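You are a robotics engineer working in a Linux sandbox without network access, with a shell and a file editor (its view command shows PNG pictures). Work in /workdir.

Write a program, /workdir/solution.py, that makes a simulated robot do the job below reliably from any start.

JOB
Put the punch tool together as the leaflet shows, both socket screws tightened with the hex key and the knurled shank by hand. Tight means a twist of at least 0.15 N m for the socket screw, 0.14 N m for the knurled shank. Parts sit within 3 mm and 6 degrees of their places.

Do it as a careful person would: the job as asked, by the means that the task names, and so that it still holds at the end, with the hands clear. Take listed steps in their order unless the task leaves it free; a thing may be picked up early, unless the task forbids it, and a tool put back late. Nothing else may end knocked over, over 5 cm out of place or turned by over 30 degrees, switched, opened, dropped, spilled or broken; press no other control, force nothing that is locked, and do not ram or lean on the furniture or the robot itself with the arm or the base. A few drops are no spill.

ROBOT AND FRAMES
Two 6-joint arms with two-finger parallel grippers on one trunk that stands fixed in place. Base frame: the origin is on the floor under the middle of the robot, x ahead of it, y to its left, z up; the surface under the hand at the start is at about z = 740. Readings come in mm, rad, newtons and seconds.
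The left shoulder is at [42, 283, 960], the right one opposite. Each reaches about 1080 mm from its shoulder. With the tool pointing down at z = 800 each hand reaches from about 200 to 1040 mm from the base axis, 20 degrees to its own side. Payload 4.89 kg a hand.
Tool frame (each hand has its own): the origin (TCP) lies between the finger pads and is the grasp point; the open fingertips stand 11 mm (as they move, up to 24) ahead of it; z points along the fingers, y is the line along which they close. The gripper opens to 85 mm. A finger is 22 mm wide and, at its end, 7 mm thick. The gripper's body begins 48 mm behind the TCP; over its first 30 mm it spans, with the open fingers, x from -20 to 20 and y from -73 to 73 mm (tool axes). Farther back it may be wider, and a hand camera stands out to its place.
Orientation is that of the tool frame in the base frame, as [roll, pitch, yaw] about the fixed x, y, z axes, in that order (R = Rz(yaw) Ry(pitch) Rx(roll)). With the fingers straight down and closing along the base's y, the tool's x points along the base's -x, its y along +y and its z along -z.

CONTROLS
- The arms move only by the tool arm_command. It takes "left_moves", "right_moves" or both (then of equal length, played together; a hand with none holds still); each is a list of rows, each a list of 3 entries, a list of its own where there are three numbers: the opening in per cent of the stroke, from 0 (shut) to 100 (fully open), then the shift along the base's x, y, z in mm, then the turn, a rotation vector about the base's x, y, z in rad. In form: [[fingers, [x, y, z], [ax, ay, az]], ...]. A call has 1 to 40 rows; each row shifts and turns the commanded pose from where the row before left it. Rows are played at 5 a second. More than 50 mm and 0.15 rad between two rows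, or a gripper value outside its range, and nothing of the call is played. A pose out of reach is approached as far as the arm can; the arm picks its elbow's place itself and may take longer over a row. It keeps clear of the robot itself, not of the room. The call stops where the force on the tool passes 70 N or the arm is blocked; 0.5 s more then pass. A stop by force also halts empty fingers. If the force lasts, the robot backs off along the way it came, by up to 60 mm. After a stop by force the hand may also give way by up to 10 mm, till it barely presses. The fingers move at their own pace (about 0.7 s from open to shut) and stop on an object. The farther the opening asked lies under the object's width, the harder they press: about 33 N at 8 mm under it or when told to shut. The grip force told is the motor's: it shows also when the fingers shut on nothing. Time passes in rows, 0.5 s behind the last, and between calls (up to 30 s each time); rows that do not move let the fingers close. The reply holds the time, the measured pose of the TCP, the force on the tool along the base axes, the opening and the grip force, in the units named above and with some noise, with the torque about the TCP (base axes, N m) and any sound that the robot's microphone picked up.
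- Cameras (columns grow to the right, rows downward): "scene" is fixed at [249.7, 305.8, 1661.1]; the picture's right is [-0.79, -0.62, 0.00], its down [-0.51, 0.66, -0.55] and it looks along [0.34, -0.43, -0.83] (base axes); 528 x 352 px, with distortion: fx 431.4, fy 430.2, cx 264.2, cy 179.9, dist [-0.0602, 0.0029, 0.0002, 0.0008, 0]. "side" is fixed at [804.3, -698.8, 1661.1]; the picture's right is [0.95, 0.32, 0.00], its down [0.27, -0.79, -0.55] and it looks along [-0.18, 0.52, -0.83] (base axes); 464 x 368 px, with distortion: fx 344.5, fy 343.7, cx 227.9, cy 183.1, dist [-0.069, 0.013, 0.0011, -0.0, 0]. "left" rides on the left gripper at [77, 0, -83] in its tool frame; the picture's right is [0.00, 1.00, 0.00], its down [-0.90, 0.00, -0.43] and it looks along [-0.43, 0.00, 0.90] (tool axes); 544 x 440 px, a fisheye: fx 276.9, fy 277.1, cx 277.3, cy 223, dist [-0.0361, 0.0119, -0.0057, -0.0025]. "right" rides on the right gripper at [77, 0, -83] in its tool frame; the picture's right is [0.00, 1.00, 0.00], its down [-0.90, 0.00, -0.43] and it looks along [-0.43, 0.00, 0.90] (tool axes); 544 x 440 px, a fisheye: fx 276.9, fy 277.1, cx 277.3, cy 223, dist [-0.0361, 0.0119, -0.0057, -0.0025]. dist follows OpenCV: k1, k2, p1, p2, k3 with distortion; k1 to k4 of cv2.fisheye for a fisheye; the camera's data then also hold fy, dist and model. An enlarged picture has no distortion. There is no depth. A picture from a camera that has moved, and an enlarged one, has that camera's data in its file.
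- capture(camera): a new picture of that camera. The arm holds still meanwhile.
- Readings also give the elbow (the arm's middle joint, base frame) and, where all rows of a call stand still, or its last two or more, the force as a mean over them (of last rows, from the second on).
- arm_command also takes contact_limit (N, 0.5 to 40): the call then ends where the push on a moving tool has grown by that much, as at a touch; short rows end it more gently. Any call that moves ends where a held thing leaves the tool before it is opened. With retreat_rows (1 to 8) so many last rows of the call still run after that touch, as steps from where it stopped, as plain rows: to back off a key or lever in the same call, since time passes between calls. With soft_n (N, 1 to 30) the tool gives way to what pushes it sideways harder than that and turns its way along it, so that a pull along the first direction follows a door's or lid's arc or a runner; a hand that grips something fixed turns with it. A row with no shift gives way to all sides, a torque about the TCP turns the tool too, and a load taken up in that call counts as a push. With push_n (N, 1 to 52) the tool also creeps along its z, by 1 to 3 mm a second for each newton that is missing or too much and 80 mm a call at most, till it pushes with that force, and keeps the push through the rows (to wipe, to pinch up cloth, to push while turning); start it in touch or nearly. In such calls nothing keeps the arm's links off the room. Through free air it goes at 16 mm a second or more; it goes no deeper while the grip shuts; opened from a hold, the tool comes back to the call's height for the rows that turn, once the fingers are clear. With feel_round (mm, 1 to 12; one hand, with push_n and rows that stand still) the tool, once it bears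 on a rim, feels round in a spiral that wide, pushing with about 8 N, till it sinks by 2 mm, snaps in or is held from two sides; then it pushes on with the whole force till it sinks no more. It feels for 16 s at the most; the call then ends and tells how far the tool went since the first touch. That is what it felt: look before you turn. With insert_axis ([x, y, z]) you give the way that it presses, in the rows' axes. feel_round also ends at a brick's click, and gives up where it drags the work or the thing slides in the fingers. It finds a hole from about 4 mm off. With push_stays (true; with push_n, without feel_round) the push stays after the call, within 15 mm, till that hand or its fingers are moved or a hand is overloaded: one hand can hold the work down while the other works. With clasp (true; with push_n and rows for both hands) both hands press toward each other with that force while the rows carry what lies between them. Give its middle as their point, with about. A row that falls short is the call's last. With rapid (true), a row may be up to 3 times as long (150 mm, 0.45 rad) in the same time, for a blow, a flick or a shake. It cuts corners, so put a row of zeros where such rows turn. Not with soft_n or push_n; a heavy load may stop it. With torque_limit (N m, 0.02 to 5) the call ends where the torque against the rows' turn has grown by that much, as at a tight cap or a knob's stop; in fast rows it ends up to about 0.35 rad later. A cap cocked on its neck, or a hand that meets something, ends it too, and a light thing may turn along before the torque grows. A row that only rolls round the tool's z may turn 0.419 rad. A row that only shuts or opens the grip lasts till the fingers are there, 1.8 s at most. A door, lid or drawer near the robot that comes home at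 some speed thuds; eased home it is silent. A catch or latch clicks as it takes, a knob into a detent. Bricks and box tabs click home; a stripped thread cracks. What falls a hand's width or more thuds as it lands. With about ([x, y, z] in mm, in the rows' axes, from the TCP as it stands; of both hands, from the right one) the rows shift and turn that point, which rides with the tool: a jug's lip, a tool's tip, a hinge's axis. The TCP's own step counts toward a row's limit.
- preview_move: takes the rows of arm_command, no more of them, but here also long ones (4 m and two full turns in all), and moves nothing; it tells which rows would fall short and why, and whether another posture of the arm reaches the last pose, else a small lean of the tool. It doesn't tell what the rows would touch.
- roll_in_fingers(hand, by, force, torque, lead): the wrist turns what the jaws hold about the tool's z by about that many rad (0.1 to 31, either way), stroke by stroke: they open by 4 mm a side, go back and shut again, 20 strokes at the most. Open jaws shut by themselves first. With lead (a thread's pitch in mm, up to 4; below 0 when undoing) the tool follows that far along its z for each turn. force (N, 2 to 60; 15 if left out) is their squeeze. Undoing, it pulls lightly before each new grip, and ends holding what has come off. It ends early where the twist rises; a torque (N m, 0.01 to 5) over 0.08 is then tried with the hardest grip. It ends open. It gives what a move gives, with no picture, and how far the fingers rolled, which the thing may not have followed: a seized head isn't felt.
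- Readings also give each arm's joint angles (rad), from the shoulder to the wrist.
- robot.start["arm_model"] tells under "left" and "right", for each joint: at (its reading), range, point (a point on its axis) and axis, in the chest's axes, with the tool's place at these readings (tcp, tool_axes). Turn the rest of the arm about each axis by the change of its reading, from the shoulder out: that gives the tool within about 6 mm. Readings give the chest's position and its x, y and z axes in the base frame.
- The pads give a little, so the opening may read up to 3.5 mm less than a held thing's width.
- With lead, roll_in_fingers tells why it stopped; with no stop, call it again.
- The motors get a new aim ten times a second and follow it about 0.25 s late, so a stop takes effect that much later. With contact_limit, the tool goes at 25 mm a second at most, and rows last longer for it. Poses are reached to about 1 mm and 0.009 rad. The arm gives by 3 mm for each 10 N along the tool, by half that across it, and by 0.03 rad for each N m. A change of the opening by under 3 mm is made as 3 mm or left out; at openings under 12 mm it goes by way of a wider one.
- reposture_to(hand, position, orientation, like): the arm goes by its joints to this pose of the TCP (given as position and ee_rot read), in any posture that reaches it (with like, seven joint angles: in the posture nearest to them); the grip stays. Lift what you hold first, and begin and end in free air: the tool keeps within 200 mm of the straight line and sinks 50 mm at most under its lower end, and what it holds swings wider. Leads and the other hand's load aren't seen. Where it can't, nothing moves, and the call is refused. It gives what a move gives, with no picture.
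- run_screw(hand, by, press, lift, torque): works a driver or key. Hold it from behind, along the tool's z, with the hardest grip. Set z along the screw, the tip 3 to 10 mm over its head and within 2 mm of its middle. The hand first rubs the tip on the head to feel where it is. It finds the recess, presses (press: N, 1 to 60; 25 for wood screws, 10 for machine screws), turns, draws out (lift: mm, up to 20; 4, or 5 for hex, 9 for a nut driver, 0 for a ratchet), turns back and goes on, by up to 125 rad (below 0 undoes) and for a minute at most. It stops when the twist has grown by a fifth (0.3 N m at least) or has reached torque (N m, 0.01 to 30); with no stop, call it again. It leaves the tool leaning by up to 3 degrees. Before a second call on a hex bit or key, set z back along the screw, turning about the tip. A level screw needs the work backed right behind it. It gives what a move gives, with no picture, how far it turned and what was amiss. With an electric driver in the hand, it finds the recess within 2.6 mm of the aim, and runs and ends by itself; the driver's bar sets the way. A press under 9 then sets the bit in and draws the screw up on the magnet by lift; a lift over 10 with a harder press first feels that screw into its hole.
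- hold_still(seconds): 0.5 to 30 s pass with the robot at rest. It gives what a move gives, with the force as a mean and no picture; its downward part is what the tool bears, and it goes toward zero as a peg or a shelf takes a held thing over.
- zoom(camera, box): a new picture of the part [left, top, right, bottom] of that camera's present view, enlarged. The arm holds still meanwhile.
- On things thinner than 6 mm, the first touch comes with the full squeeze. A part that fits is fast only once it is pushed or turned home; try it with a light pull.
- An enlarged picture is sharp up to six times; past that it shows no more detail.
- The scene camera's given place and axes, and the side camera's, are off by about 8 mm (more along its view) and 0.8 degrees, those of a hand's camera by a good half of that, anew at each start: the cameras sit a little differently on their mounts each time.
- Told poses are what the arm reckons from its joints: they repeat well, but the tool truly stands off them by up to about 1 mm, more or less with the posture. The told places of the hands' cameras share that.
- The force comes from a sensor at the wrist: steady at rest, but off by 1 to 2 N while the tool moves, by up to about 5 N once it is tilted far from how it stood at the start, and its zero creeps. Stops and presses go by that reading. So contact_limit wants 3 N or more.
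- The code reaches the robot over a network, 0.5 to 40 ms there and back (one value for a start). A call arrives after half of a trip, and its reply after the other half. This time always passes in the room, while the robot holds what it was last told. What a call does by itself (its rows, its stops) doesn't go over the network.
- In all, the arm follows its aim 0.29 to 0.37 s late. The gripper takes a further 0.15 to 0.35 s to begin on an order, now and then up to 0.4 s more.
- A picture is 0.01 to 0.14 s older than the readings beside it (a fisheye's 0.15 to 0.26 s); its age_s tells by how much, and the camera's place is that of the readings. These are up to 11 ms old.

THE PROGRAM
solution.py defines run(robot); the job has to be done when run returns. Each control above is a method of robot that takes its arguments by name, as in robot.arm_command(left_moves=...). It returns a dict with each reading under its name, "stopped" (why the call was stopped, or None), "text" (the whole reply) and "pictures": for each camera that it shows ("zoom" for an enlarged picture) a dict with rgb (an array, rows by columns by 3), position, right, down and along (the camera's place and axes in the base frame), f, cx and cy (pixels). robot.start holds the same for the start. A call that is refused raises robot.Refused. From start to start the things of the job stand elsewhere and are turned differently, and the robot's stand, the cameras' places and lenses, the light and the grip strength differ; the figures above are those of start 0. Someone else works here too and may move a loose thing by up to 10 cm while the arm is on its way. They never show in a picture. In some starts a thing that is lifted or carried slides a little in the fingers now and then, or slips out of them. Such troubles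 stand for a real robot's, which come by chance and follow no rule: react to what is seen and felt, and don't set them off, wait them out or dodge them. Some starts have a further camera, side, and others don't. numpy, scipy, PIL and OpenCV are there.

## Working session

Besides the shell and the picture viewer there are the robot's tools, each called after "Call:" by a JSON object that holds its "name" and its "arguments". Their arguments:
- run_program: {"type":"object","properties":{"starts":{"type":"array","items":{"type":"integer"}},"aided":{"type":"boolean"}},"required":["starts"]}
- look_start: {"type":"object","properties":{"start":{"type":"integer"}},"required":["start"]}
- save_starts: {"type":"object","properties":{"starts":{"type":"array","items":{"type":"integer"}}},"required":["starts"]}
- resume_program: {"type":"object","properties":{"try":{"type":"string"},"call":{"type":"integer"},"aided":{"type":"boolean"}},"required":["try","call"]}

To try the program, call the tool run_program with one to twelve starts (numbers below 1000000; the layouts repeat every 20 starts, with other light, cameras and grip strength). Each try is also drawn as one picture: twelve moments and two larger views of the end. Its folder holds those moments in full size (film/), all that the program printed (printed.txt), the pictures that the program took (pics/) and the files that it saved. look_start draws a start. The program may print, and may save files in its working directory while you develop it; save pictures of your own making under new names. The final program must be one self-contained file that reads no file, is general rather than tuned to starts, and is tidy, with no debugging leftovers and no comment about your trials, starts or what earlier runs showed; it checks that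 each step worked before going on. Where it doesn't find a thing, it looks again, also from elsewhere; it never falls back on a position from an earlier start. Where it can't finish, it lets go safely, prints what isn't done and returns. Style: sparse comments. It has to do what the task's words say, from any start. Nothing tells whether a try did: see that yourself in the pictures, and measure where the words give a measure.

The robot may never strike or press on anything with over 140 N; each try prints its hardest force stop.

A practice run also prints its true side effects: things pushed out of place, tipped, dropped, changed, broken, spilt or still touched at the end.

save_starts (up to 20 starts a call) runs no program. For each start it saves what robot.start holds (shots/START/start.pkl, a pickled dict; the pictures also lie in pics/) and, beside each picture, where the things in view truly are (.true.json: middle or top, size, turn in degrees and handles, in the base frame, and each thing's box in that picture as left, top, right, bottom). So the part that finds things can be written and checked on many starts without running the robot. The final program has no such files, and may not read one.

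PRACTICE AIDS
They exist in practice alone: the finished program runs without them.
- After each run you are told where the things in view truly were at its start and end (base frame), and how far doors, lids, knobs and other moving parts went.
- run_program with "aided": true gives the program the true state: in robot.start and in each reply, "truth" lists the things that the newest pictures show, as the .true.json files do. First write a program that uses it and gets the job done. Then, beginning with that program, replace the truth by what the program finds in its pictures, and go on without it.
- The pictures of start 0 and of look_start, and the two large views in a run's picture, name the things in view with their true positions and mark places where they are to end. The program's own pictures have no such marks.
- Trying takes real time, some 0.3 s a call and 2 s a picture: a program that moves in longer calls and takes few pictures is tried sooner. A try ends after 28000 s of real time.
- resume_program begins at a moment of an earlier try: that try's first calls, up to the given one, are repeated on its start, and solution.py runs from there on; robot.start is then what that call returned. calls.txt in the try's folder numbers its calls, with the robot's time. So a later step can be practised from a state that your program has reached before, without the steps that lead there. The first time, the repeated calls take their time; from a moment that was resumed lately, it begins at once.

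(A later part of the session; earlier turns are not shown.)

```bash
cd /workdir && cat src/e_bench.py src/f_arm.py
```

```text
# ---------------------------------------------------------------- the bench

def credit(shape, at, views):
    """A weight that tells which way round a part is: the head plate's stud is faint, the shank's knurl looks rough."""
    if shape is not SHANK:
        return 0.89 if shape is HEAD and at[2, 2] < -0.8 else 1.0
    total = 0.0
    for view in views:
        facing = bearing(apply(inv(at), view.eye))
        arc = [13.5 * heading(facing + turn) + 28 * Z for turn in steps(-0.9, 0.9, 0.04)]
        total += abs(np.diff(sample(view.rgb, view.project(apply(at, arc))).sum(-1, dtype=float), 2)).mean()
    return total


def both_ways(thing):
    """The thing, and the same the other way round if that is hard to tell from it."""
    shape, at = thing
    if shape in (SCREW, PUNCH, BUSH, SHANK):
        return [thing, Thing(shape, at @ turned_about(shape.middle, PI * X))]
    if shape in (STRIPPER, HEAD):
        return [thing, Thing(shape, at @ turned_about(shape.solids[0].at[:3, 3], PI * (Y if shape is HEAD else Z)))]
    return [thing]


class Bench:
    """What is known about the things on the bench."""
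    CELL, CORNER, CELLS = 10, np.array([0, -1000]), (130, 200)

    def __init__(self):
        self.fixed, self.loose, self.fitted = {}, [], []
        self.phantoms, self.forgotten = [], []
        self.seats = [Thing(shape, None) for shape, _, _ in STEPS]
        self.top, self.key_turn = rectangle((240, -800), (1040, 660)), 0.0

    @property
    def base(self):
        return self.fixed[BASE].at

    @property
    def work(self):
        return apply(self.base, 50 * Z)

    @property
    def key_home(self):
        return pose(apply(self.fixed[STAND].at, Z * HOLE_FLOOR), Z * self.key_turn)

    def place_base(self, at):
        self.fixed[BASE] = Thing(BASE, on_table(at))
        for seat, (_, place, _) in zip(self.seats, STEPS):
            height = place[2] if seat.at is None else seat.at[2, 3] - TABLE
            seat.at = self.base @ pose((*place[:2], height))

    def things(self, *without):
        return [t for t in [*self.fixed.values(), *self.fitted, *self.loose] if t not in without]

    def forget(self, thing):
        """Marks a loose part as missing; the arms still keep over its place."""
        self.loose.remove(thing)
        self.forgotten.append(thing)

    def missing(self):
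        known = [t.shape for t in self.loose + self.fitted]
        return [shape for shape in dict.fromkeys(KIT) if known.count(shape) < KIT.count(shape)]

    def first_choice(self, shape):
        """Of the loose parts of this shape one that is in the way on the base, else the easiest to take."""
        def merit(thing):
            on_base = (abs(apply(inv(self.base), thing.middle)) < BASE.high)[:2].all()
            return 500 * on_base + 100 * thing.at[2, 2] + self.gap(thing.skin, thing)

        return max((t for t in self.loose if t.shape is shape), key=merit, default=None)

    def match(self, thing, views):
        """Fits a roughly placed thing to the whole views that show it best; returns its score."""
        others = self.things(thing) if thing.shape is not BASE else []
        nearest = sorted(views, key=lambda v: norm(v.eye - thing.middle))[:7]
        shown = {v: v.shows(thing.dots, others).mean() for v in nearest}
        views = sorted(shown, key=lambda v: -shown[v] * v.scale(thing.middle))[:4]
        if thing.lying:
            thing.at, score = search(*thing, views, [2.5, 2.5, 4, 0.15, 0.15, 0.01], others, thing.axes, 0.6)
        elif thing.shape.round:
            thing.at, score = refine(*thing, views, [2, 2, 1, 0.03, 0.03, 0.01], 2.5, others, slack=0.6)
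        else:
            thing.at, score = refine(*thing, views, [3, 3, 0.3, 0.002, 0.002, 0.05], 4, others, slack=0.6)
        return score * min(1.0, 0.3 + shown[views[0]])

    def locate(self, survey, shape, within, span=1.0, turn=0.0):
        """The best (score, thing) of a fixture."""
        found = survey.find(shape, pose(Z * TABLE, Z * turn), within, 2, span)
        return max(((rough * self.match(thing, survey.views), thing) for rough, thing in found), key=lambda f: f[0])

    def furnish(self, views):
        """Finds the fixtures and the parts."""
        survey = Survey(views, 3)
        self.top = survey.top(self.top)
        sheet = Thing(SHEET, survey.find(MARGIN, pose(Z * TABLE), self.top, span=1.0)[0][1].at)
        if self.match(sheet, views) > 0.35:
            self.fixed[LEAFLET] = Thing(LEAFLET, sheet.at)
        score, rack = self.locate(survey, RACK, self.top)
        if score > 0.12:
            self.fixed[RACK] = rack
        self.spot_large(survey, self.top)
        for shape, carried in ((STAND, [KEY]), (TRESTLE, [BAR, HEAD])):
            places = [t.at[:3, 3] for t in self.loose if t.shape in carried and t.at[2, 3] > TABLE + 8]
            if places and shape not in self.fixed:
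                within = rectangle(np.mean(places, 0) - 12, np.mean(places, 0) + 12)
                self.fixed[shape] = self.locate(survey, shape, within, 0.3)[1]
        self.key_turn = next((bearing(t.at[:3, 0]) for t in self.loose if t.shape is KEY), self.key_turn)
        self.spot_small(views, self.top)

    def admit(self, guesses, least):
        """Takes the best guesses for missing parts that are not in each other's way."""
        for score, thing in sorted(guesses, key=lambda g: -g[0]):
            score *= 0.6 ** sum(p.shape is thing.shape and norm(p.middle - thing.middle) < 6 for p in self.phantoms)
            if score > least and thing.shape in self.missing() and not self.clashes(thing):
                self.loose.append(thing)

    def clashes(self, thing):
        return any(t.gap(thing.skin, hollow=not t.shape.round) < -3.5 or norm(t.middle - thing.middle) < 9
                   for t in self.things() if (t.shape, thing.shape) != (STAND, KEY))

    def guesses(self, survey, shape, rest, within, count=3):
        found = survey.find(shape, rest, within, count, PI if shape in (BAR, HEAD) and rest[2, 2] > 0.9 else 2 * PI)
        if shape is STRIPPER or shape is PUNCH and Thing(shape, rest).lying:
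            found += [(rough, both_ways(thing)[1]) for rough, thing in found[:2]]
        return [(rough * self.match(thing, survey.views), thing) for rough, thing in found
                if rough > 0.4 and norm(thing.middle[:2]) < 1010 and self.gap(thing.middle[None]) > 0]

    def spot_large(self, survey, within):
        guesses, heights = [], {KEY: HOLE_FLOOR, BAR: TRESTLE.size[2], HEAD: TRESTLE.size[2], STRIPPER: 0}
        usual = [(shape, pose(Z * (TABLE + height))) for shape, height in heights.items()]
        fallen = [(shape, rest) for shape in heights for rest in resting(shape)[shape in (KEY, STRIPPER):]]
        for rests, least in ((usual, 0.5), (fallen, 0.3)):
            for shape, rest in rests:
                if shape in self.missing():
                    guesses += self.guesses(survey, shape, rest, within, 2)
            self.admit(guesses, least)

    def in_rack(self, views):
        """Guesses for the parts that may stand in the rack's holes."""
        for shape, socket in itertools.product(self.missing(), RACK.holes if RACK in self.fixed else ()):
            if shape.round and 0 < socket.radius - shape.solids[0].radius < 2:
                thing = Thing(shape, self.fixed[RACK].at @ pose((*socket.at[:2, 3], HOLE_FLOOR)))
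                yield 1.5 * self.match(thing, views) - 0.22, thing

    def spot_small(self, views, within):
        """Looks in the rack, on the bench's top, on the wooden fixtures, and last on the plates."""
        guesses = list(self.in_rack(views))
        self.admit(guesses, 0.29)

        def look(floors, ways, count, under=None):
            shapes = [shape for shape in self.missing() if shape.round]
            if shapes:
                survey = Survey(views, 2, [t for t in self.things(under) if t.shape.colour or not under])
                for (floor, outline), shape, way in itertools.product(floors, shapes, ways):
                    found = self.guesses(survey, shape, resting(shape, floor)[way], outline, count)
                    doubt = 0.6 if under and under.shape.colour == shape.colour else 1
                    guesses.extend((doubt * score, thing) for score, thing in found)

        for way in range(3):
            look([(TABLE, within)], [way], 4)
            self.admit(guesses, 0.42)
        flat = [t for t in self.things() if not t.shape.round and t.shape not in (LEAFLET, KEY)]
        for wooden in (True, False):
            for under in (t for t in flat if wooden == (t.shape.colour is None)):
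                faces = [apply(under.at, skin) for skin in under.shape.skins]
                floors = [(face[:, 2].max(), cv2.convexHull(np.float32(face[:, :2]))) for face in faces]
                look([f for f in floors if cv2.intersectConvexConvex(f[1], within)[0] > 0], [0, 1], 2, under)
            self.admit(guesses, 0.19)

    def spot(self, views, within):
        self.spot_large(Survey(views, 3), within)
        self.spot_small(views, within)

    def examine(self, thing, views):
        """Fits a loose part to close views; returns its score."""
        shape = thing.shape
        spread = [2, 2, 5, 0.12, 0.12, 0.01] if thing.lying else [2, 2, 1, 0.03, 0.03, 0.03]
        spread = [2, 2, 2, 0.02, 0.03, 0.02] if shape in PLATES else spread
        fits = [search(*way, views, spread, self.things(), thing.axes) for way in both_ways(thing)]
        thing.at, score = max(fits, key=lambda fit: fit[1] * credit(shape, fit[0], views))
        return score

    def rivals(self, thing, views):
        """What else the views may show: the same part resting in another way, or one that looks like it."""
        shape, fits = thing.shape, []
        ground = pose(thing.middle * (X + Y), Z * (bearing(thing.at[:3, 1 + (shape is KEY)]) + PI / 2))
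        spread = [7, 7, 1, 0.01, 0.01, 0.3] if shape.round else [10, 7, 7, 0.08, 0.15, 0.06]
        for rest in resting(shape, max(TABLE, thing.skin[:, 2].min()))[:2 if shape.round else None]:
            for turn in (0, PI) if not shape.round else steps(0, PI, PI / 4) if rest[2, 2] < 0.8 else (0,):
                start = ground @ pose(turn=Z * turn) @ rest
                fits.append(search(shape, start, views, spread, self.things(), raised(ground, thing.middle[2])))
        rivals = [Thing(shape, at) for at, _ in sorted(fits, key=lambda fit: -fit[1])[:2]]
        return rivals + [Thing(alike, thing.axes @ pose(-alike.middle)) for alike in LOOKALIKES.get(shape, ())]

    def place_stand(self, key, views):
        """Fits the stand about the key that stands in it."""
        if not key.lying and abs(key.at[2, 3] - TABLE - HOLE_FLOOR) < 6:
            start = on_table(frame(apply(key.at, 21 * Z), Z, self.fixed[STAND].at[:3, 0]))
            self.fixed[STAND] = Thing(STAND, search(STAND, start, views, [1.2, 1.2, 0.3, 0.002, 0.002, 0.1], [key])[0])

    def identify(self, thing, views):
        """Whether the thing is what it was taken for. If not, it is renamed or forgotten."""
        self.forget(thing)
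        guess = Thing(*thing)
        score = self.examine(thing, views)
        for rival in self.rivals(guess, views) if views and score < 0.5 else ():
            better = self.examine(rival, views)
            if better > max(score + 0.04, 0.38) and not self.clashes(rival):
                score, (thing.shape, thing.at) = better, rival
        renamed = thing.shape is not guess.shape
        if renamed or score < 0.38:
            self.phantoms.append(guess)
        if renamed:
            self.loose = [t for t in self.loose if t.shape is not thing.shape]
        if score < (0.42 if self.clashes(thing) else 0.3) or thing.shape not in self.missing():
            return False
        self.loose.append(thing)
        if thing.shape is KEY:
            self.place_stand(thing, views)
        return not renamed

    def cell(self, points):
        return tuple(np.clip((points[:, :2] - self.CORNER) / self.CELL, 0, np.array(self.CELLS) - 1).astype(int).T)

    def relief(self):
        """The height of the things over each cell."""
        heights = np.full(self.CELLS, TABLE)
        for skin in (thing.skin for thing in self.things() + self.forgotten):
            np.maximum.at(heights, self.cell(skin), skin[:, 2])
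        return heights

    def level(self, points, poses, strays=()):
        """The tool's least height at which these points of it clear everything, even strays that stand elsewhere."""
        floor = max([TABLE + PUNCH.size[2]] + [t.skin[:, 2].max() for t in strays])
        heights = np.maximum(cv2.dilate(self.relief(), np.ones((5, 5))), floor) + 15
        return max(T[2, 3] + (heights[self.cell(p)] - p[:, 2]).max() for T in poses for p in [apply(T, points)])

    def gap(self, points, *without, most=30.0):
        """How near the points come to the things, or to the walls behind the bench."""
        walls = (self.top.max((0, 1)) + [40, 70] - points[:, :2]).min()
        return min([walls, most] + [t.gap(points, most) for t in self.things(*without)])

    def room(self, tool, opening, *without):
        """From 0 to 2, how much room the gripper has there; below 0 where it has too little."""
        skins = gripper(round(opening)).skins
        fingers, body = apply(tool, np.vstack(skins[:4])), apply(tool, np.vstack(skins[4:]))
        near = (self.gap(fingers, *without, most=6) - 0.4) / 5.6
        if near < 0 or fingers[:, 2].min() < TABLE - 1:
            return -1.0
        far = (min(self.gap(np.vstack([body, body[::3] + 50 * Z]), *without), body[:, 2].min() - TABLE) - 4) / 26
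        return np.sqrt(near) + np.sqrt(far) if far > 0 else -1.0

    def free_spots(self, near):
        """Points of the bench's top with room around them, the handiest first."""
        outline = np.int32((self.top - self.CORNER) / self.CELL)[..., ::-1].copy()
        free = cv2.fillConvexPoly(np.zeros(self.CELLS, np.uint8), outline, 1)
        room = cv2.distanceTransform(free * (self.relief() < TABLE + 1), cv2.DIST_L2, 3) * self.CELL
        spots = (np.moveaxis(np.indices(self.CELLS), 0, -1) + 0.5) * self.CELL + self.CORNER
        worth = np.minimum(room, 100) - 0.15 * norm(spots - near[:2], axis=2) - 0.3 * abs(spots[..., 0] - 500)
        for _ in range(6):
            spot = spots[np.unravel_index(worth.argmax(), self.CELLS)]
            worth[norm(spots - spot, axis=2) < 90] = -np.inf
            yield np.r_[spot, TABLE]


# ---------------------------------------------------------------- the arms

GIVE = 0.3  # mm for each N along the tool


class Trouble(Exception):
    """A step has not worked."""


class Stuck(Exception):
    """Trying again has not helped."""


class Dropped(Trouble):
    """The load has left the fingers."""


class Shifted(Trouble):
    """The base is no longer where it was."""


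class Arm:
    """One arm with its gripper and camera. The readings are shared between both arms."""

    def __init__(self, robot, side, readings):
        self.robot, self.side, self.readings = robot, side, readings
        self.sign = 1 if side == 'left' else -1
        self.model = {k: np.array(v, float) for k, v in robot.start['arm_model'][side].items()}
        self.chest = pose(readings['chest position'])
        self.chest[:3, :3] = np.transpose(readings['chest axes'])
        self.flange = frame(self.model['tcp'], *self.model['tool_axes'][[2, 0]])
        self.calibration = Calibration()
        self.lens = View(robot.start['pictures'][side], self.calibration)
        self.camera = inv(self.tool) @ self.lens.told
        self.aim, self.asked = self.tool, 85.0
        self.held, self.gripped = None, 0.0

    def read(self, name):
        return np.array(self.readings[f'{self.side}_{name}'], float)

    @property
    def place(self):
        return self.read('position') + self.calibration.bias

    @property
    def tool(self):
        return pose(self.place, Rotation.from_euler('xyz', self.read('ee_rot')).as_rotvec())

    @property
    def force(self):
        return self.read('contact_force')

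    @property
    def opening(self):
        return float(self.read('opening'))

    @property
    def load(self):
        return Thing(self.held.shape, self.tool @ self.held.at)

    @property
    def twist(self):
        """The torque about the upright axis of the load, in N m."""
        return self.read('ft_torque')[2] + np.cross(self.place - self.load.at[:3, 3], self.force)[2] / 1000

    def call(self, control, **arguments):
        try:
            reply = getattr(self.robot, control)(**arguments)
        except self.robot.Refused as refusal:
            raise Trouble(f'{control} was refused: {refusal}') from None
        self.readings.update(reply)
        # The arm stops in steps of about a millimetre, so its aim is reckoned from the rows.
        miss = self.place - self.aim[:3, 3] - np.sum([row[1] for row in arguments.get(f'{self.side}_moves', ())], 0)
        self.aim = pose(-0.8 * miss * (abs(miss) < 1.2)) @ self.tool
        if self.held and self.opening < 0.85 * self.gripped - 2:
            lost, self.held = self.held, None
            raise Dropped(f'the {lost.shape.name} slipped out of the fingers')
        return reply

    def rows(self, path, step=48.0, turn=0.14, pause=0):
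        """Rows that lead from the present pose through the path."""
        rows = []
        for A, B in zip([self.aim, *path], path):
            shift, spin = B[:3, 3] - A[:3, 3], turn_between(A, B)
            n = int(max(norm(shift) / step, norm(spin) / turn)) + 1
            if rows and n > 1:
                rows += self.still(pause)
            rows += [[self.asked / 0.85, (shift / n).tolist(), (spin / n).tolist()]] * n
        return rows

    def turning(self, by, count):
        return [[self.asked / 0.85, [0, 0, 0], [0, 0, by]]] * count

    def still(self, count):
        return self.turning(0, count)

    def play(self, rows, **options):
        """Returns why the arm stopped early, if it did."""
        for first in range(0, len(rows), 40):
            stopped = self.call('arm_command', **{f'{self.side}_moves': rows[first:first + 40]}, **options)['stopped']
            if stopped:
                return stopped
        return None

    def move(self, *path, step=48.0, turn=0.14, pause=0, rest=0, **options):
        return self.play(self.rows(path, step, turn, pause) + self.still(rest), **options)

    def shift(self, by, **options):
        return self.move(pose(by) @ self.aim, **options)

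    def outward(self, place):
        return (place - apply(self.chest, self.model['point'][0])) * (X + Y)

    def neutral(self, place):
        """The pose with the fingers down and the wrist in the middle of its range."""
        outward, aside = self.outward(place), (self.model['tcp'] - self.model['point'][0]) @ self.model['axis'][1]
        return downward(place, bearing(outward) + self.sign * abs(aside) / norm(outward))

    def bear(self, force, zero):
        """Pushes down with that force. The arm bends outward under it, which would jam a tight fit."""
        felt = self.force - zero
        aside = 0.22 * felt * (X + Y) - 0.07 * (force - felt[2]) * unit(self.outward(self.place))
        self.shift(aside, step=0.6, rest=5, push_n=force, insert_axis=[0, 0, -1])

    def rock(self, force):
        """Pushes down with about that force while circling a little."""
        low = raised(self.aim, -GIVE * (force - self.force[2]))
        self.move(*(pose(1.2 * heading(turn)) @ low for turn in np.arange(16) * PI / 4), low)

    def ease(self, zero):
        """Takes the push off the tool."""
        self.shift((self.force - zero) * GIVE * [0.25, 0.25, 1.3])

    def roll(self, torque, pitch):
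        """Screws down what is between the fingers; True if that ends at the torque."""
        reply = self.call('roll_in_fingers', hand=self.side, by=12, force=20, torque=torque, lead=pitch)
        return 'torque' in (reply['stopped'] or '')

    def grope(self):
        """Feels round for a hole under the load."""
        self.play(self.still(3), push_n=8, feel_round=3, insert_axis=[0, 0, -1])

    def grip(self, opening):
        self.asked = float(np.clip(opening, 0, 85))
        self.play(self.still(1))

    def is_at(self, goal):
        return norm(self.place - goal[:3, 3]) < 4 and norm(turn_between(self.tool, goal)) < 0.05

    def lens_at(self, tool):
        self.lens.told = pose(-self.calibration.bias) @ tool @ self.camera
        return self.lens

    def picture(self, point=None, radius=None):
        """The whole view, or an enlarged one of a ball about the point."""
        if point is None:
            taken = self.call('capture', camera=self.side)['pictures'][self.side]
        else:
            lens = self.lens_at(self.tool)
            size = np.array(lens.rgb.shape[1::-1])
            half = int(np.clip(radius * lens.scale(point), 45, size.min() / 2 - 1))
            centre = np.clip(lens.project(point), half, size - half).astype(int)
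            box = [*(centre - half).tolist(), *(centre + half).tolist()]
            taken = self.call('zoom', camera=self.side, box=box)['pictures']['zoom']
        return View(taken, self.calibration, [Thing(gripper(round(self.opening)), self.tool)])

    def links(self, angles):
        """Each joint's point and axis, and the tool's pose, at these joint angles."""
        T, points, axes = self.chest, [], []
        for point, axis, change in zip(self.model['point'], self.model['axis'], angles - self.model['at']):
            points.append(apply(T, point))
            axes.append(T[:3, :3] @ axis)
            T = T @ turned_about(point, axis * change)
        return np.array(points), np.array(axes), T @ self.flange

    def solve(self, goal, angles, spare):
        """The joint angles, near those given, that put the tool at the goal; None if out of reach."""
        for _ in range(8):
            points, axes, T = self.links(angles)
            error = np.r_[goal[:3, 3] - T[:3, 3], 300 * turn_between(T, goal)]
            if norm(error) < 2:
                low, high = self.model['range'].T
                inside = ((np.minimum(angles - low, high - angles) > spare) | (low == high)).all()
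                return angles if inside and min(np.sin(angles[[3, 5]])) > 0.15 + spare else None
            J = np.c_[np.cross(axes, T[:3, 3] - points), 300 * axes].T
            angles = angles + J.T @ np.linalg.solve(J @ J.T + 25 * np.eye(6), error)
        return None

    def follow(self, path, angles, spare=-0.02):
        """The joint angles along the path; None if the arm cannot follow it."""
        postures = [angles]
        for goal in densely([self.links(angles)[2], *path], 60, 0.35)[1:]:
            postures.append(self.solve(goal, postures[-1], spare))
            if postures[-1] is None:
                return None
        return postures

    def posture(self, goal):
        postures = self.follow([self.neutral(goal[:3, 3] + 120 * Z), raised(goal, 120), goal], self.model['at'], 0.1)
        return postures and postures[-1]

    def spine(self, angles):
        """Points along the middle of the forearm and the wrist."""
        points, _, T = self.links(angles)
        joints = [*points[3:6], points[6] - 100 * T[:3, 2], points[6] - 40 * T[:3, 2]]
        links = zip(joints, joints[1:], (15, 6, 5, 3))
        return np.vstack([np.linspace(a + 25 * unit(a - b), b, count) for a, b, count in links])

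    def bulk(self, angles):
        """Balls that cover the arm and its gripper: their middles and radii."""
        spine, hand = self.spine(angles), apply(self.links(angles)[2], gripper(85).skin[::40])
        return np.vstack([spine, hand]), np.r_[np.full(len(spine), 65), np.full(len(hand), 25)]
```

```bash
cd /workdir && cat src/g_handling.py
```

```text
# ---------------------------------------------------------------- looking and handling

TURNS = steps(-PI, PI, PI / 12) + PI / 24
WATCH_FROM = (2.1, 1.7, 2.5)


def slanted(thing, side, slant, height, width):
    """The tool's poses that take a round thing with a corner of the pads, at this angle to its axis."""
    axis, s, c = thing.at[:3, 2], np.sin(slant), np.cos(slant)
    along, across = -axis * c - side * s, axis * s - side * c
    inset = min(width / 2 - 1.3, 11) / (s + abs(c))
    for edge, flip in itertools.product((np.sign(c),) if abs(c) > 0.1 else (-1, 0, 1), (-1, 1)):
        place = apply(thing.at, Z * height) - across * edge * (11 - inset) - along * (fingertip(width) - inset)
        yield frame(place, along, flip * across)


def cornerwise(plate, face):
    """The tool's poses that take a plate at 45 degrees, from its upper (1) or lower (-1) face, the deeper ones first."""
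    slab = plate.shape.solids[0]
    for beyond, way, along in itertools.product((4, 0, -1.5), (-1, 1), (-12, 12)):
        corner = frame(Y * along - Z * face * (slab.half[2] + beyond), way * Y - face * Z, way * Y + face * Z)
        yield plate.at @ slab.at @ corner @ pose((11, 0, -fingertip(plate.shape.size[0])))


def plate_grasps(plate):
    width, tips, grab = GRIPS[plate.shape]
    if plate.at[2, 2] < 0:
        return [(0.1 * k, tool, width) for k, tool in enumerate(cornerwise(plate, -1))]
    heights = (tips, grab) if plate.at[2, 3] + tips > TABLE else (grab,)
    return [(0.1 * (height - tips), plate.at @ downward(Z * (height + fingertip(width)), turn), width)
            for turn, height in itertools.product((-PI / 2, PI / 2), heights)]


def grasps(thing):
    """The ways to take the thing: (drawback, the tool's pose, the width between the pads)."""
    shape, at = thing
    if shape in PLATES:
        yield from () if thing.lying else plate_grasps(thing)
        return
    (width, tips, grab), axis = GRIPS[shape], at[:3, 2]
    if axis[2] >= 0.8:
        for turn in TURNS if shape.round else (0, PI):
            # The key is held off-centre, so that the camera sees its tip past the handle.
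            yield 0, at @ downward(Z * (tips + fingertip(width)), turn) @ pose(3 * X * (shape is KEY)), width
        slants = {0.5: 1.5} if shape.round else {}
    else:
        slants = {0.77: 0, 0.92: 0.5, 1.25: 2, PI / 2: 2, 1.9: 2.2, 2.25: 2.4} if thing.lying else {2.36: 0}
    length, shaft = shape.size[2], 2 * shape.solids[0].radius
    holds = [(drawback, slant, grab, shaft if shape is KEY else width) for slant, drawback in slants.items()]
    sides = [frame(0 * Z, axis, up)[:3, 0] for up in ([Z] if thing.lying else map(heading, TURNS[::2]))]
    if thing.lying and length < 55:
        holds += [(drawback + 0.6, slant, 7, shaft) for slant, drawback in slants.items() if slant > 1]
        for edge, flip, lift in itertools.product((-6, 0, 6), (1, -1), (0, 3)):
            across = flip * np.cross(axis, sides[0])
            place = thing.middle + across * edge + sides[0] * (fingertip(length) - shaft / 2 + lift)
            yield 3 + lift / 5, frame(place, -sides[0], across), length
    for (drawback, slant, height, width), side in itertools.product(holds, sides):
        for tool in slanted(thing, side, slant, height, width):
            hides_foot = slant < 1 and tool[:3, 0] @ axis > 0
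            yield drawback + 0.9 * hides_foot, tool, width


def plumb(tool, held, point):
    """The pose near this one at which the held thing stands upright on the point."""
    return frame(point, Z, (tool @ held.at)[:3, 0]) @ inv(held.at)


def vantage(point, yaw, height, tilt=0.0, offset=15.0):
    return pose(point, Z * yaw) @ pose(turn=Y * tilt) @ downward(0 * Z) @ pose((offset, 0, -height))


class Hands:
    """Moves the arms over the bench, finds things, takes them and lets them go."""

    def __init__(self, robot):
        readings = dict(robot.start)
        self.arms = [Arm(robot, side, readings) for side in HANDS]
        self.bench, self.clue = Bench(), None
        self.random, self.misses = np.random.default_rng(0), 0

    def other(self, arm):
        return self.arms[arm is self.arms[0]]

    def arm_for(self, point):
        """The arm on that side, unless the point is too close to its shoulder."""
        near = self.arms[int(point[1] < self.bench.base[1, 3] + 30)]
        spot = downward((*point[:2], TABLE + 20))
        return next((arm for arm in (near, self.other(near)) if arm.posture(spot) is not None), near)

    def apart(self, arm, angles):
        """The gap between the arm in this posture and the other as it stands."""
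        other = self.other(arm)
        (mine, radii), (its, more) = arm.bulk(angles), other.bulk(other.read('joint angles'))
        return (norm(mine[:, None] - its, axis=2) - radii[:, None] - more).min()

    def clears(self, arm, angles, margin=64):
        """Whether the forearm and the wrist keep off the things in this posture."""
        spine = arm.spine(angles)
        return spine[:, 2].min() > TABLE + 30 + margin and self.bench.gap(spine, most=80) > margin

    def reaches(self, arm, tool):
        angles = arm.posture(tool)
        return angles is not None and self.clears(arm, angles)

    def best(self, arm, options):
        """Of (merit, tool pose, ...), the best that the arm can reach."""
        return next((o[1:] for o in sorted(options, key=lambda o: -o[0]) if self.reaches(arm, o[1])), None)

    def route(self, arm, goal, opening):
        """A way up, across and down to the goal, and the arm's postures on it."""
        points = [gripper(round(o)).skin[::2] for o in (arm.opening, opening)] + ([arm.held.skin] if arm.held else [])
        start = arm.aim
        for higher, shares in itertools.product((0, 70, 150), ([], [0.5], [0, 1])):
            way = [start, *(arm.neutral(start[:3, 3] * (1 - k) + goal[:3, 3] * k) for k in shares), goal]
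            level = self.bench.level(np.vstack(points), densely(way), self.bench.fitted) + higher
            path = [raised(T, max(0, level - T[2, 3])) for T in way] + [goal]
            postures = arm.follow(path, arm.read('joint angles'))
            if postures and (higher > 100 or all(self.clears(arm, angles, 57) for angles in postures)):
                return path, postures
        raise Trouble(f'the {arm.side} arm finds no way to {goal[:3, 3].round()}')

    def travel(self, arm, goal, opening=None):
        """Goes through free air; an empty hand changes to the opening once it is clear."""
        for attempt in range(3):
            path, postures = self.route(arm, goal, arm.opening if opening is None else opening)
            other = self.other(arm)
            crowded = attempt == 2 or min(self.apart(arm, angles) for angles in postures[1:]) < 20
            if crowded and not other.held and not np.allclose(goal, self.parking(arm)):
                self.park(other)
            if opening is not None and opening != arm.asked:
                if path[0][2, 3] > arm.place[2] + 3:
                    arm.move(path[0])
                arm.grip(opening)
            arm.move(*path, pause=1, rest=3)
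            if arm.is_at(goal):
                return
        raise Trouble(f'the {arm.side} arm does not get to {goal[:3, 3].round()}')

    @staticmethod
    def parking(arm):
        return downward((550, 450 * arm.sign, 1060))

    def park(self, arm):
        if not arm.is_at(self.parking(arm)):
            self.travel(arm, self.parking(arm))

    def watch(self, arm, point):
        """Points the arm's camera at the work from the side."""
        stands = []
        for distance, azimuth in itertools.product((350, 430), WATCH_FROM):
            side = heading(arm.sign * azimuth)
            eye = np.r_[(point + distance * side)[:2], TABLE + 250]
            stands.append(frame(eye, point - eye, np.cross(side, Z)) @ inv(arm.camera))
        if any(arm.is_at(tool) for tool in stands):
            return
        for tool in stands:
            if self.reaches(arm, tool) and self.apart(arm, arm.posture(tool)) > 25:
                self.travel(arm, tool, 85)
                return

    def view_from(self, arm, tool, *zoom):
        self.travel(arm, raised(tool, max(0, self.bench.level(gripper(85).skin, [tool]) - tool[2, 3])), 85)
        return arm.picture(*zoom)

    def overview(self, shift=0):
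        views = []
        for arm, lanes in zip(self.arms[::-1], ((-170, -420), (90, 330))):
            stations = [(460, 0.1), (610, 0.05), (740, -0.12)]
            for y, (x, tilt) in zip(np.repeat(lanes, 3), stations + stations[::-1]):
                place = (x - 0.4 * abs(shift), y + shift * arm.sign, TABLE + 230)
                views.append(self.view_from(arm, pose(place, Y * tilt) @ downward(0 * Z)))
        return views

    def calibrate(self, arm, rough):
        """Measures how the camera sits on this hand; returns the base's pose as the hand finds it."""
        views = [self.view_from(arm, vantage(apply(rough, 28 * Z), *how), apply(rough, 28 * Z), 100)
                 for how in ((1.5, 130, 0, 55), (0, 120, -0.55, 30), (0, 120, 0.45, 30), (-1.5, 130, 0, 55))]
        at, score = align(BASE, rough, views, arm.calibration.mount)
        if score < 0.4:
            raise Trouble('the base does not show clearly')
        return at

    def find_base(self, views, span):
        for arm in self.arms:
            arm.calibration.mount[:] = 0
            arm.calibration.wood = wood_in([v for v in views if v.calibration is arm.calibration])
        at = self.bench.locate(Survey(views, 3), BASE, self.bench.top, span)[1].at
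        found = []
        for arm in self.arms:
            self.park(self.other(arm))
            found.append(self.calibrate(arm, on_table(found[0] if found else at)))
        self.bench.place_base(np.mean(found, 0))
        for arm, own in zip(self.arms, found):
            arm.calibration.bias = (self.bench.base - own)[:3, 3]
            arm.aim = arm.tool

    def follow_base(self):
        """Finds the base, with all that is on it, after it has been moved."""
        bench = self.bench
        arm = next(arm for arm in self.arms if not arm.held)
        self.park(self.other(arm))
        views = [self.view_from(arm, vantage(bench.work, yaw, 190, offset=0)) for yaw in (-1.5, 0, 1.5)]
        within = rectangle(bench.work - 150, bench.work + 150)
        bench.place_base(bench.locate(Survey(views, 3), BASE, within, 2.6, bearing(bench.base[:3, 0]))[1].at)
        views = [self.view_from(arm, vantage(bench.work, *how), bench.work - 20 * Z, 115)
                 for how in ((1.5, 140, 0, 55), (0, 140, -0.3, 30), (-1.5, 140, 0, 55))]
        for spread in ([6, 6, 0.5, 0.002, 0.002, 0.04], [1, 1, 0.5, 0.002, 0.002, 0.01]):
            at, score = search(BASE, bench.base, views, spread, bench.fitted)
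            bench.place_base(at)
        if score < 0.3:
            raise Shifted('the base does not show clearly')

    def look_around(self):
        try:
            self.find_base([self.view_from(arm, downward((620, 200 * arm.sign - 60, 1000))) for arm in self.arms], 1.0)
        except Trouble:
            self.find_base(self.overview(), 2 * PI)
        for shift in (0, 80, -60):
            self.bench.loose = []
            self.bench.furnish(self.overview(shift))
            if all(shape in self.bench.fixed for shape in (RACK, STAND, LEAFLET)):
                break

    def look_again(self, effort):
        """Searches for the missing parts: about the clue, then all over the bench."""
        bench, views = self.bench, []
        if self.clue is not None:
            arm, point = self.arm_for(self.clue), np.r_[self.clue[:2], TABLE]
            tools = [vantage(point, yaw + 0.3 * np.sin(effort), 160, offset=-30) for yaw in (-2.1, -0.7, 0.7, 2.1)]
            views = [self.view_from(arm, tool) for tool in tools if self.reaches(arm, tool)]
            area, within = cv2.intersectConvexConvex(bench.top, rectangle(point - 170, point + 170))
            if views and area > 0 and effort == 0:
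                bench.spot(views, within)
        if bench.missing():
            if effort > 1:
                bench.loose = []
            bench.spot(views + self.overview((0, 80, -60)[effort % 3]), bench.top)

    def sight(self, arm, tool, thing):
        """The share of the thing that the hand's camera would see from there."""
        return arm.lens_at(tool).shows(thing.dots, self.bench.things(thing)).mean()

    def whim(self, size):
        """Varies a choice after misses, so that a failing way is not repeated."""
        return size * self.random.random() * min(self.misses, 4) / 2

    def close_views(self, arm, thing):
        """Two enlarged views from sides on which nothing hides the thing."""
        height = 80 + (thing.skin[:, 2].max() - thing.middle[2]) + 20 * (not thing.shape.round)
        tools = [vantage(thing.middle, yaw, height) for yaw in 0.8 * np.arange(-3, 4)]
        shown = [self.sight(arm, tool, thing) for tool in tools]
        for first in sorted(range(5), key=lambda i: 0.08 * abs(i - 2) + self.whim(0.3) - shown[i] - shown[i + 2]):
            two = sorted(tools[first:first + 3:2], key=lambda tool: norm(turn_between(arm.tool, tool)))
            if all(self.reaches(arm, tool) for tool in two):
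                return [self.view_from(arm, tool, thing.middle, norm(thing.shape.size) / 2 + 10) for tool in two]
        return []

    def plan_grasp(self, arm, thing):
        options = []
        for drawback, tool, width in grasps(thing):
            drawback += 0.2 * norm(turn_between(downward(0 * Z), tool))
            for margin in (14, 7, 4):
                room = min(self.bench.room(tool, opening, thing) for opening in (width, width + margin))
                if room > 0:
                    merit = room + self.sight(arm, tool, thing) + self.whim(1.0)
                    options.append((merit - 4 / margin - drawback, tool, width, margin))
                if room > 1.6:
                    break
        return self.best(arm, options)

    def pick(self, arm, thing, tool, width, margin):
        """Takes the thing; False if it is not between the fingers after all."""
        shape = thing.shape
        depth = max(thing.skin[:, 2].max() + 10, TABLE + 55) - apply(tool, gripper(round(width)).skin)[:, 2].min()
        self.travel(arm, raised(tool, depth), width + margin)
        if arm.move(tool, step=5, contact_limit=5):
            arm.shift(1.2 * Z)
        if arm.place[2] < tool[2, 3] + 3.5:
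            view = arm.picture(apply(tool, Z * fingertip(width)), 40 if shape.round else 70)
            at, score = search(*thing, [view], [1, 1, 0.3, 0.01, 0.01, 0.01], self.bench.things(thing))
            hidden = self.sight(arm, tool, thing) < 0.4
            if hidden or score > 0.22:
                at = thing.at if hidden else at
                aside = tool[:3, 1] @ (apply(at @ inv(thing.at) @ tool, 18 * Z) - apply(arm.tool, 18 * Z))
                if abs(aside) > 0.8:
                    arm.shift(aside * tool[:3, 1])
                arm.grip(0)
                if abs(arm.opening - width) < 2 + 0.06 * width:
                    off = apply(inv(arm.tool) @ at @ inv(thing.at) @ tool, 18 * Z) - 18 * Z
                    arm.held, arm.gripped = Thing(shape, pose(off * (X + Z)) @ inv(tool) @ thing.at), arm.opening
                    self.bench.loose.remove(thing)
                    self.bench.forgotten.clear()
                    arm.shift(Z * (50 if shape is KEY else 25), step=6)
                    return True
                arm.grip(max(width, arm.opening) + margin)
        arm.shift(Z * depth, step=10)
        return False

    def drag(self, arm, thing):
        """With the shut fingertips on top, draws a thing out of a tight spot, or topples a plate that is on edge."""
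        bench, skin, far = self.bench, thing.skin, 25
        way = max(map(heading, TURNS),
                  key=lambda way: sum(bench.gap(skin + k * way, thing, most=60) for k in (5, 15, 30)) + self.whim(15))
        if thing.shape in PLATES and thing.lying:
            way, far = -heading(bearing(thing.at[:3, 2])), 40
        top = skin[skin[:, 2] > skin[:, 2].max() - 1].mean(0) + Z * fingertip(0)
        options = []
        for turn, ahead in itertools.product(TURNS, (-3, 1, 5)):
            tool = downward(top + ahead * way, turn)
            room = bench.room(tool, 0, thing)
            options += [(room - 0.1 * abs(turn) - 0.1 * ahead + self.whim(0.5), tool)] * int(room > 0)
        found = self.best(arm, options)
        if found is None:
            bench.phantoms.append(thing)
            return
        self.travel(arm, raised(found[0], 15), 0)
        arm.move(raised(found[0], -3), step=4, contact_limit=4)
        arm.play(arm.still(6) + arm.rows([pose(far * way) @ arm.aim], step=2), push_n=7)
        arm.shift(40 * Z, step=10)

    def fetch(self, shape):
        """Finds such a part and takes it; returns the arm that holds it."""
        bench, effort = self.bench, 0
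        for attempt in range(10):
            self.misses = attempt
            if shape in bench.missing():
                self.look_again(effort)
                effort += 1
            thing = bench.first_choice(shape)
            if thing is None:
                continue
            arm = self.arm_for(thing.middle)
            self.watch(self.other(arm), bench.work)
            self.clue = thing.middle
            if bench.identify(thing, self.close_views(arm, thing)):
                grasp = self.plan_grasp(arm, thing)
                if grasp is None:
                    self.drag(arm, thing)
                elif self.pick(arm, thing, *grasp):
                    return arm
                bench.forget(thing)
                effort = 0
        raise Stuck(f'no {shape.name} could be found and taken')

    def shortfall(self, arm, tool, most):
        """How far above this pose the fingers have to stop, and their room there."""
        threaded = [t for t in self.bench.fitted if t.shape is PILLAR and norm((t.at - tool @ arm.held.at)[:2, 3]) < 4]
        for short in np.arange(0, most + 0.1, 1.5):
            room = min(self.bench.room(raised(tool, short), arm.opening + more, *threaded) for more in (0, 10))
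            if room > 0:
                return short, room
        return None

    def plan_placing(self, arm, targets, most):
        """The tool's best pose, if any, that puts the load at one of the targets."""
        shape, hold = arm.held
        hold = frame(hold[:3, 3], hold[:3, 2], Z) if shape.round else hold
        options = []
        for target in targets:
            tool = target @ inv(hold)
            fits = self.shortfall(arm, tool, most)
            if fits:
                short, room = fits
                awkward = 0.3 * norm(turn_between(downward(0 * Z, -0.55 * arm.sign), tool))
                awkward += 2 * max(0, tool[1, 2] * arm.sign)
                # The load can only slide between the pads, so the other hand should look along their axis.
                watched = abs(tool[:3, 1] @ heading(-arm.sign * WATCH_FROM[0]))
                options.append((room - 0.15 * short - awkward + watched + self.whim(0.3), tool))
        found = self.best(arm, options)
        return found and found[0]

    def release(self, arm):
        arm.held = None
        arm.grip(arm.opening + 10)
        arm.shift(30 * Z, step=8)

    def handy(self, thing):
        """Whether the thing can be taken in the best grip, even if it rolls a little."""
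        _, tool, width = min(grasps(thing), key=lambda grasp: grasp[0])
        tools = [turned_about(thing.middle, Z * turn) @ tool for turn in (0, -0.25, 0.25)]
        arm, clear = self.arm_for(thing.middle), self.bench.gap(thing.skin) > 15
        return clear and all(self.bench.room(T, width + 14) > 1 and self.reaches(arm, T) for T in tools)

    def plan_setting_down(self, arm):
        """The tool's pose that puts the load on a free spot, from where it can be taken in a better grip."""
        shape, hold = arm.held
        rests = resting(shape, 0)[:1 if shape in PLATES else 2]
        if hold[2, 2] > -0.55 or shape.size[2] > 2 * shape.size[0]:
            rests.reverse()
        spots = list(self.bench.free_spots(arm.place))
        for rest, spot in itertools.product(rests, spots):
            targets = [pose(spot, Z * turn) @ rest for turn in TURNS[::2]]
            tool = self.plan_placing(arm, [at for at in targets if self.handy(Thing(shape, at))], 6)
            if tool is not None:
                return tool
        return downward(spots[0] + Z * max(25, arm.held.skin[:, 2].max()))

    def plan_handing_over(self, giver, taker):
        """Both tools' poses at which the giver's plate hangs between them, close over a free spot."""
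        shape, hold = giver.held
        hand = gripper(round(giver.opening))
        for spot, turn in itertools.product(self.bench.free_spots(450 * X), (0, -0.5, 0.5)):
            across = heading(turn - giver.sign * PI / 2)
            plate = Thing(shape, frame(spot + 150 * Z, across, np.cross(Z, across) * -np.sign(hold[2, 1])))
            giving, away = plate.at @ inv(hold), 60 * across
            for taking in (tool for tool in cornerwise(plate, 1) if tool[2, 2] < 0):
                poses = (giver, giving), (giver, pose(-away) @ giving), (taker, taking), (taker, pose(away) @ taking)
                apart = Thing(hand, giving).gap(apply(taking, hand.skin)) > 4
                if apart and all(self.reaches(arm, tool) and self.bench.room(tool, 85) > 1.8 for arm, tool in poses):
                    return giving, taking, away
        raise Trouble(f'there is no room to turn the {shape.name} over')

    def hand_over(self, giver, taker):
        """Passes a plate that is upside down to the other hand, which takes it from its upper face."""
        giving, taking, away = self.plan_handing_over(giver, taker)
        self.park(taker)
        self.travel(giver, giving)
        self.travel(taker, pose(away) @ taking, giver.opening + 16)
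        taker.move(taking, step=8, rest=2, contact_limit=6)
        taker.grip(0)
        if abs(taker.opening - giver.opening) < 4:
            taker.held, taker.gripped = Thing(giver.held.shape, inv(taker.tool) @ giver.load.at), taker.opening
            giver.held = None
        empty = giver if taker.held else taker
        empty.grip(giver.opening + 16)
        empty.shift(-away if taker.held else away, step=10)
        self.park(empty)
        if not taker.held:
            raise Trouble(f'the {giver.held.shape.name} could not be handed over')

    def set_down(self, arm):
        if arm.held.shape in PLATES and arm.held.at[2, 2] > 0:
            self.hand_over(arm, self.other(arm))
            arm = self.other(arm)
        tool = self.plan_setting_down(arm)
        self.travel(arm, raised(tool, 25))
        arm.move(raised(tool, -8), step=4, contact_limit=4)
        self.bench.loose.append(arm.load)
        self.release(arm)
```

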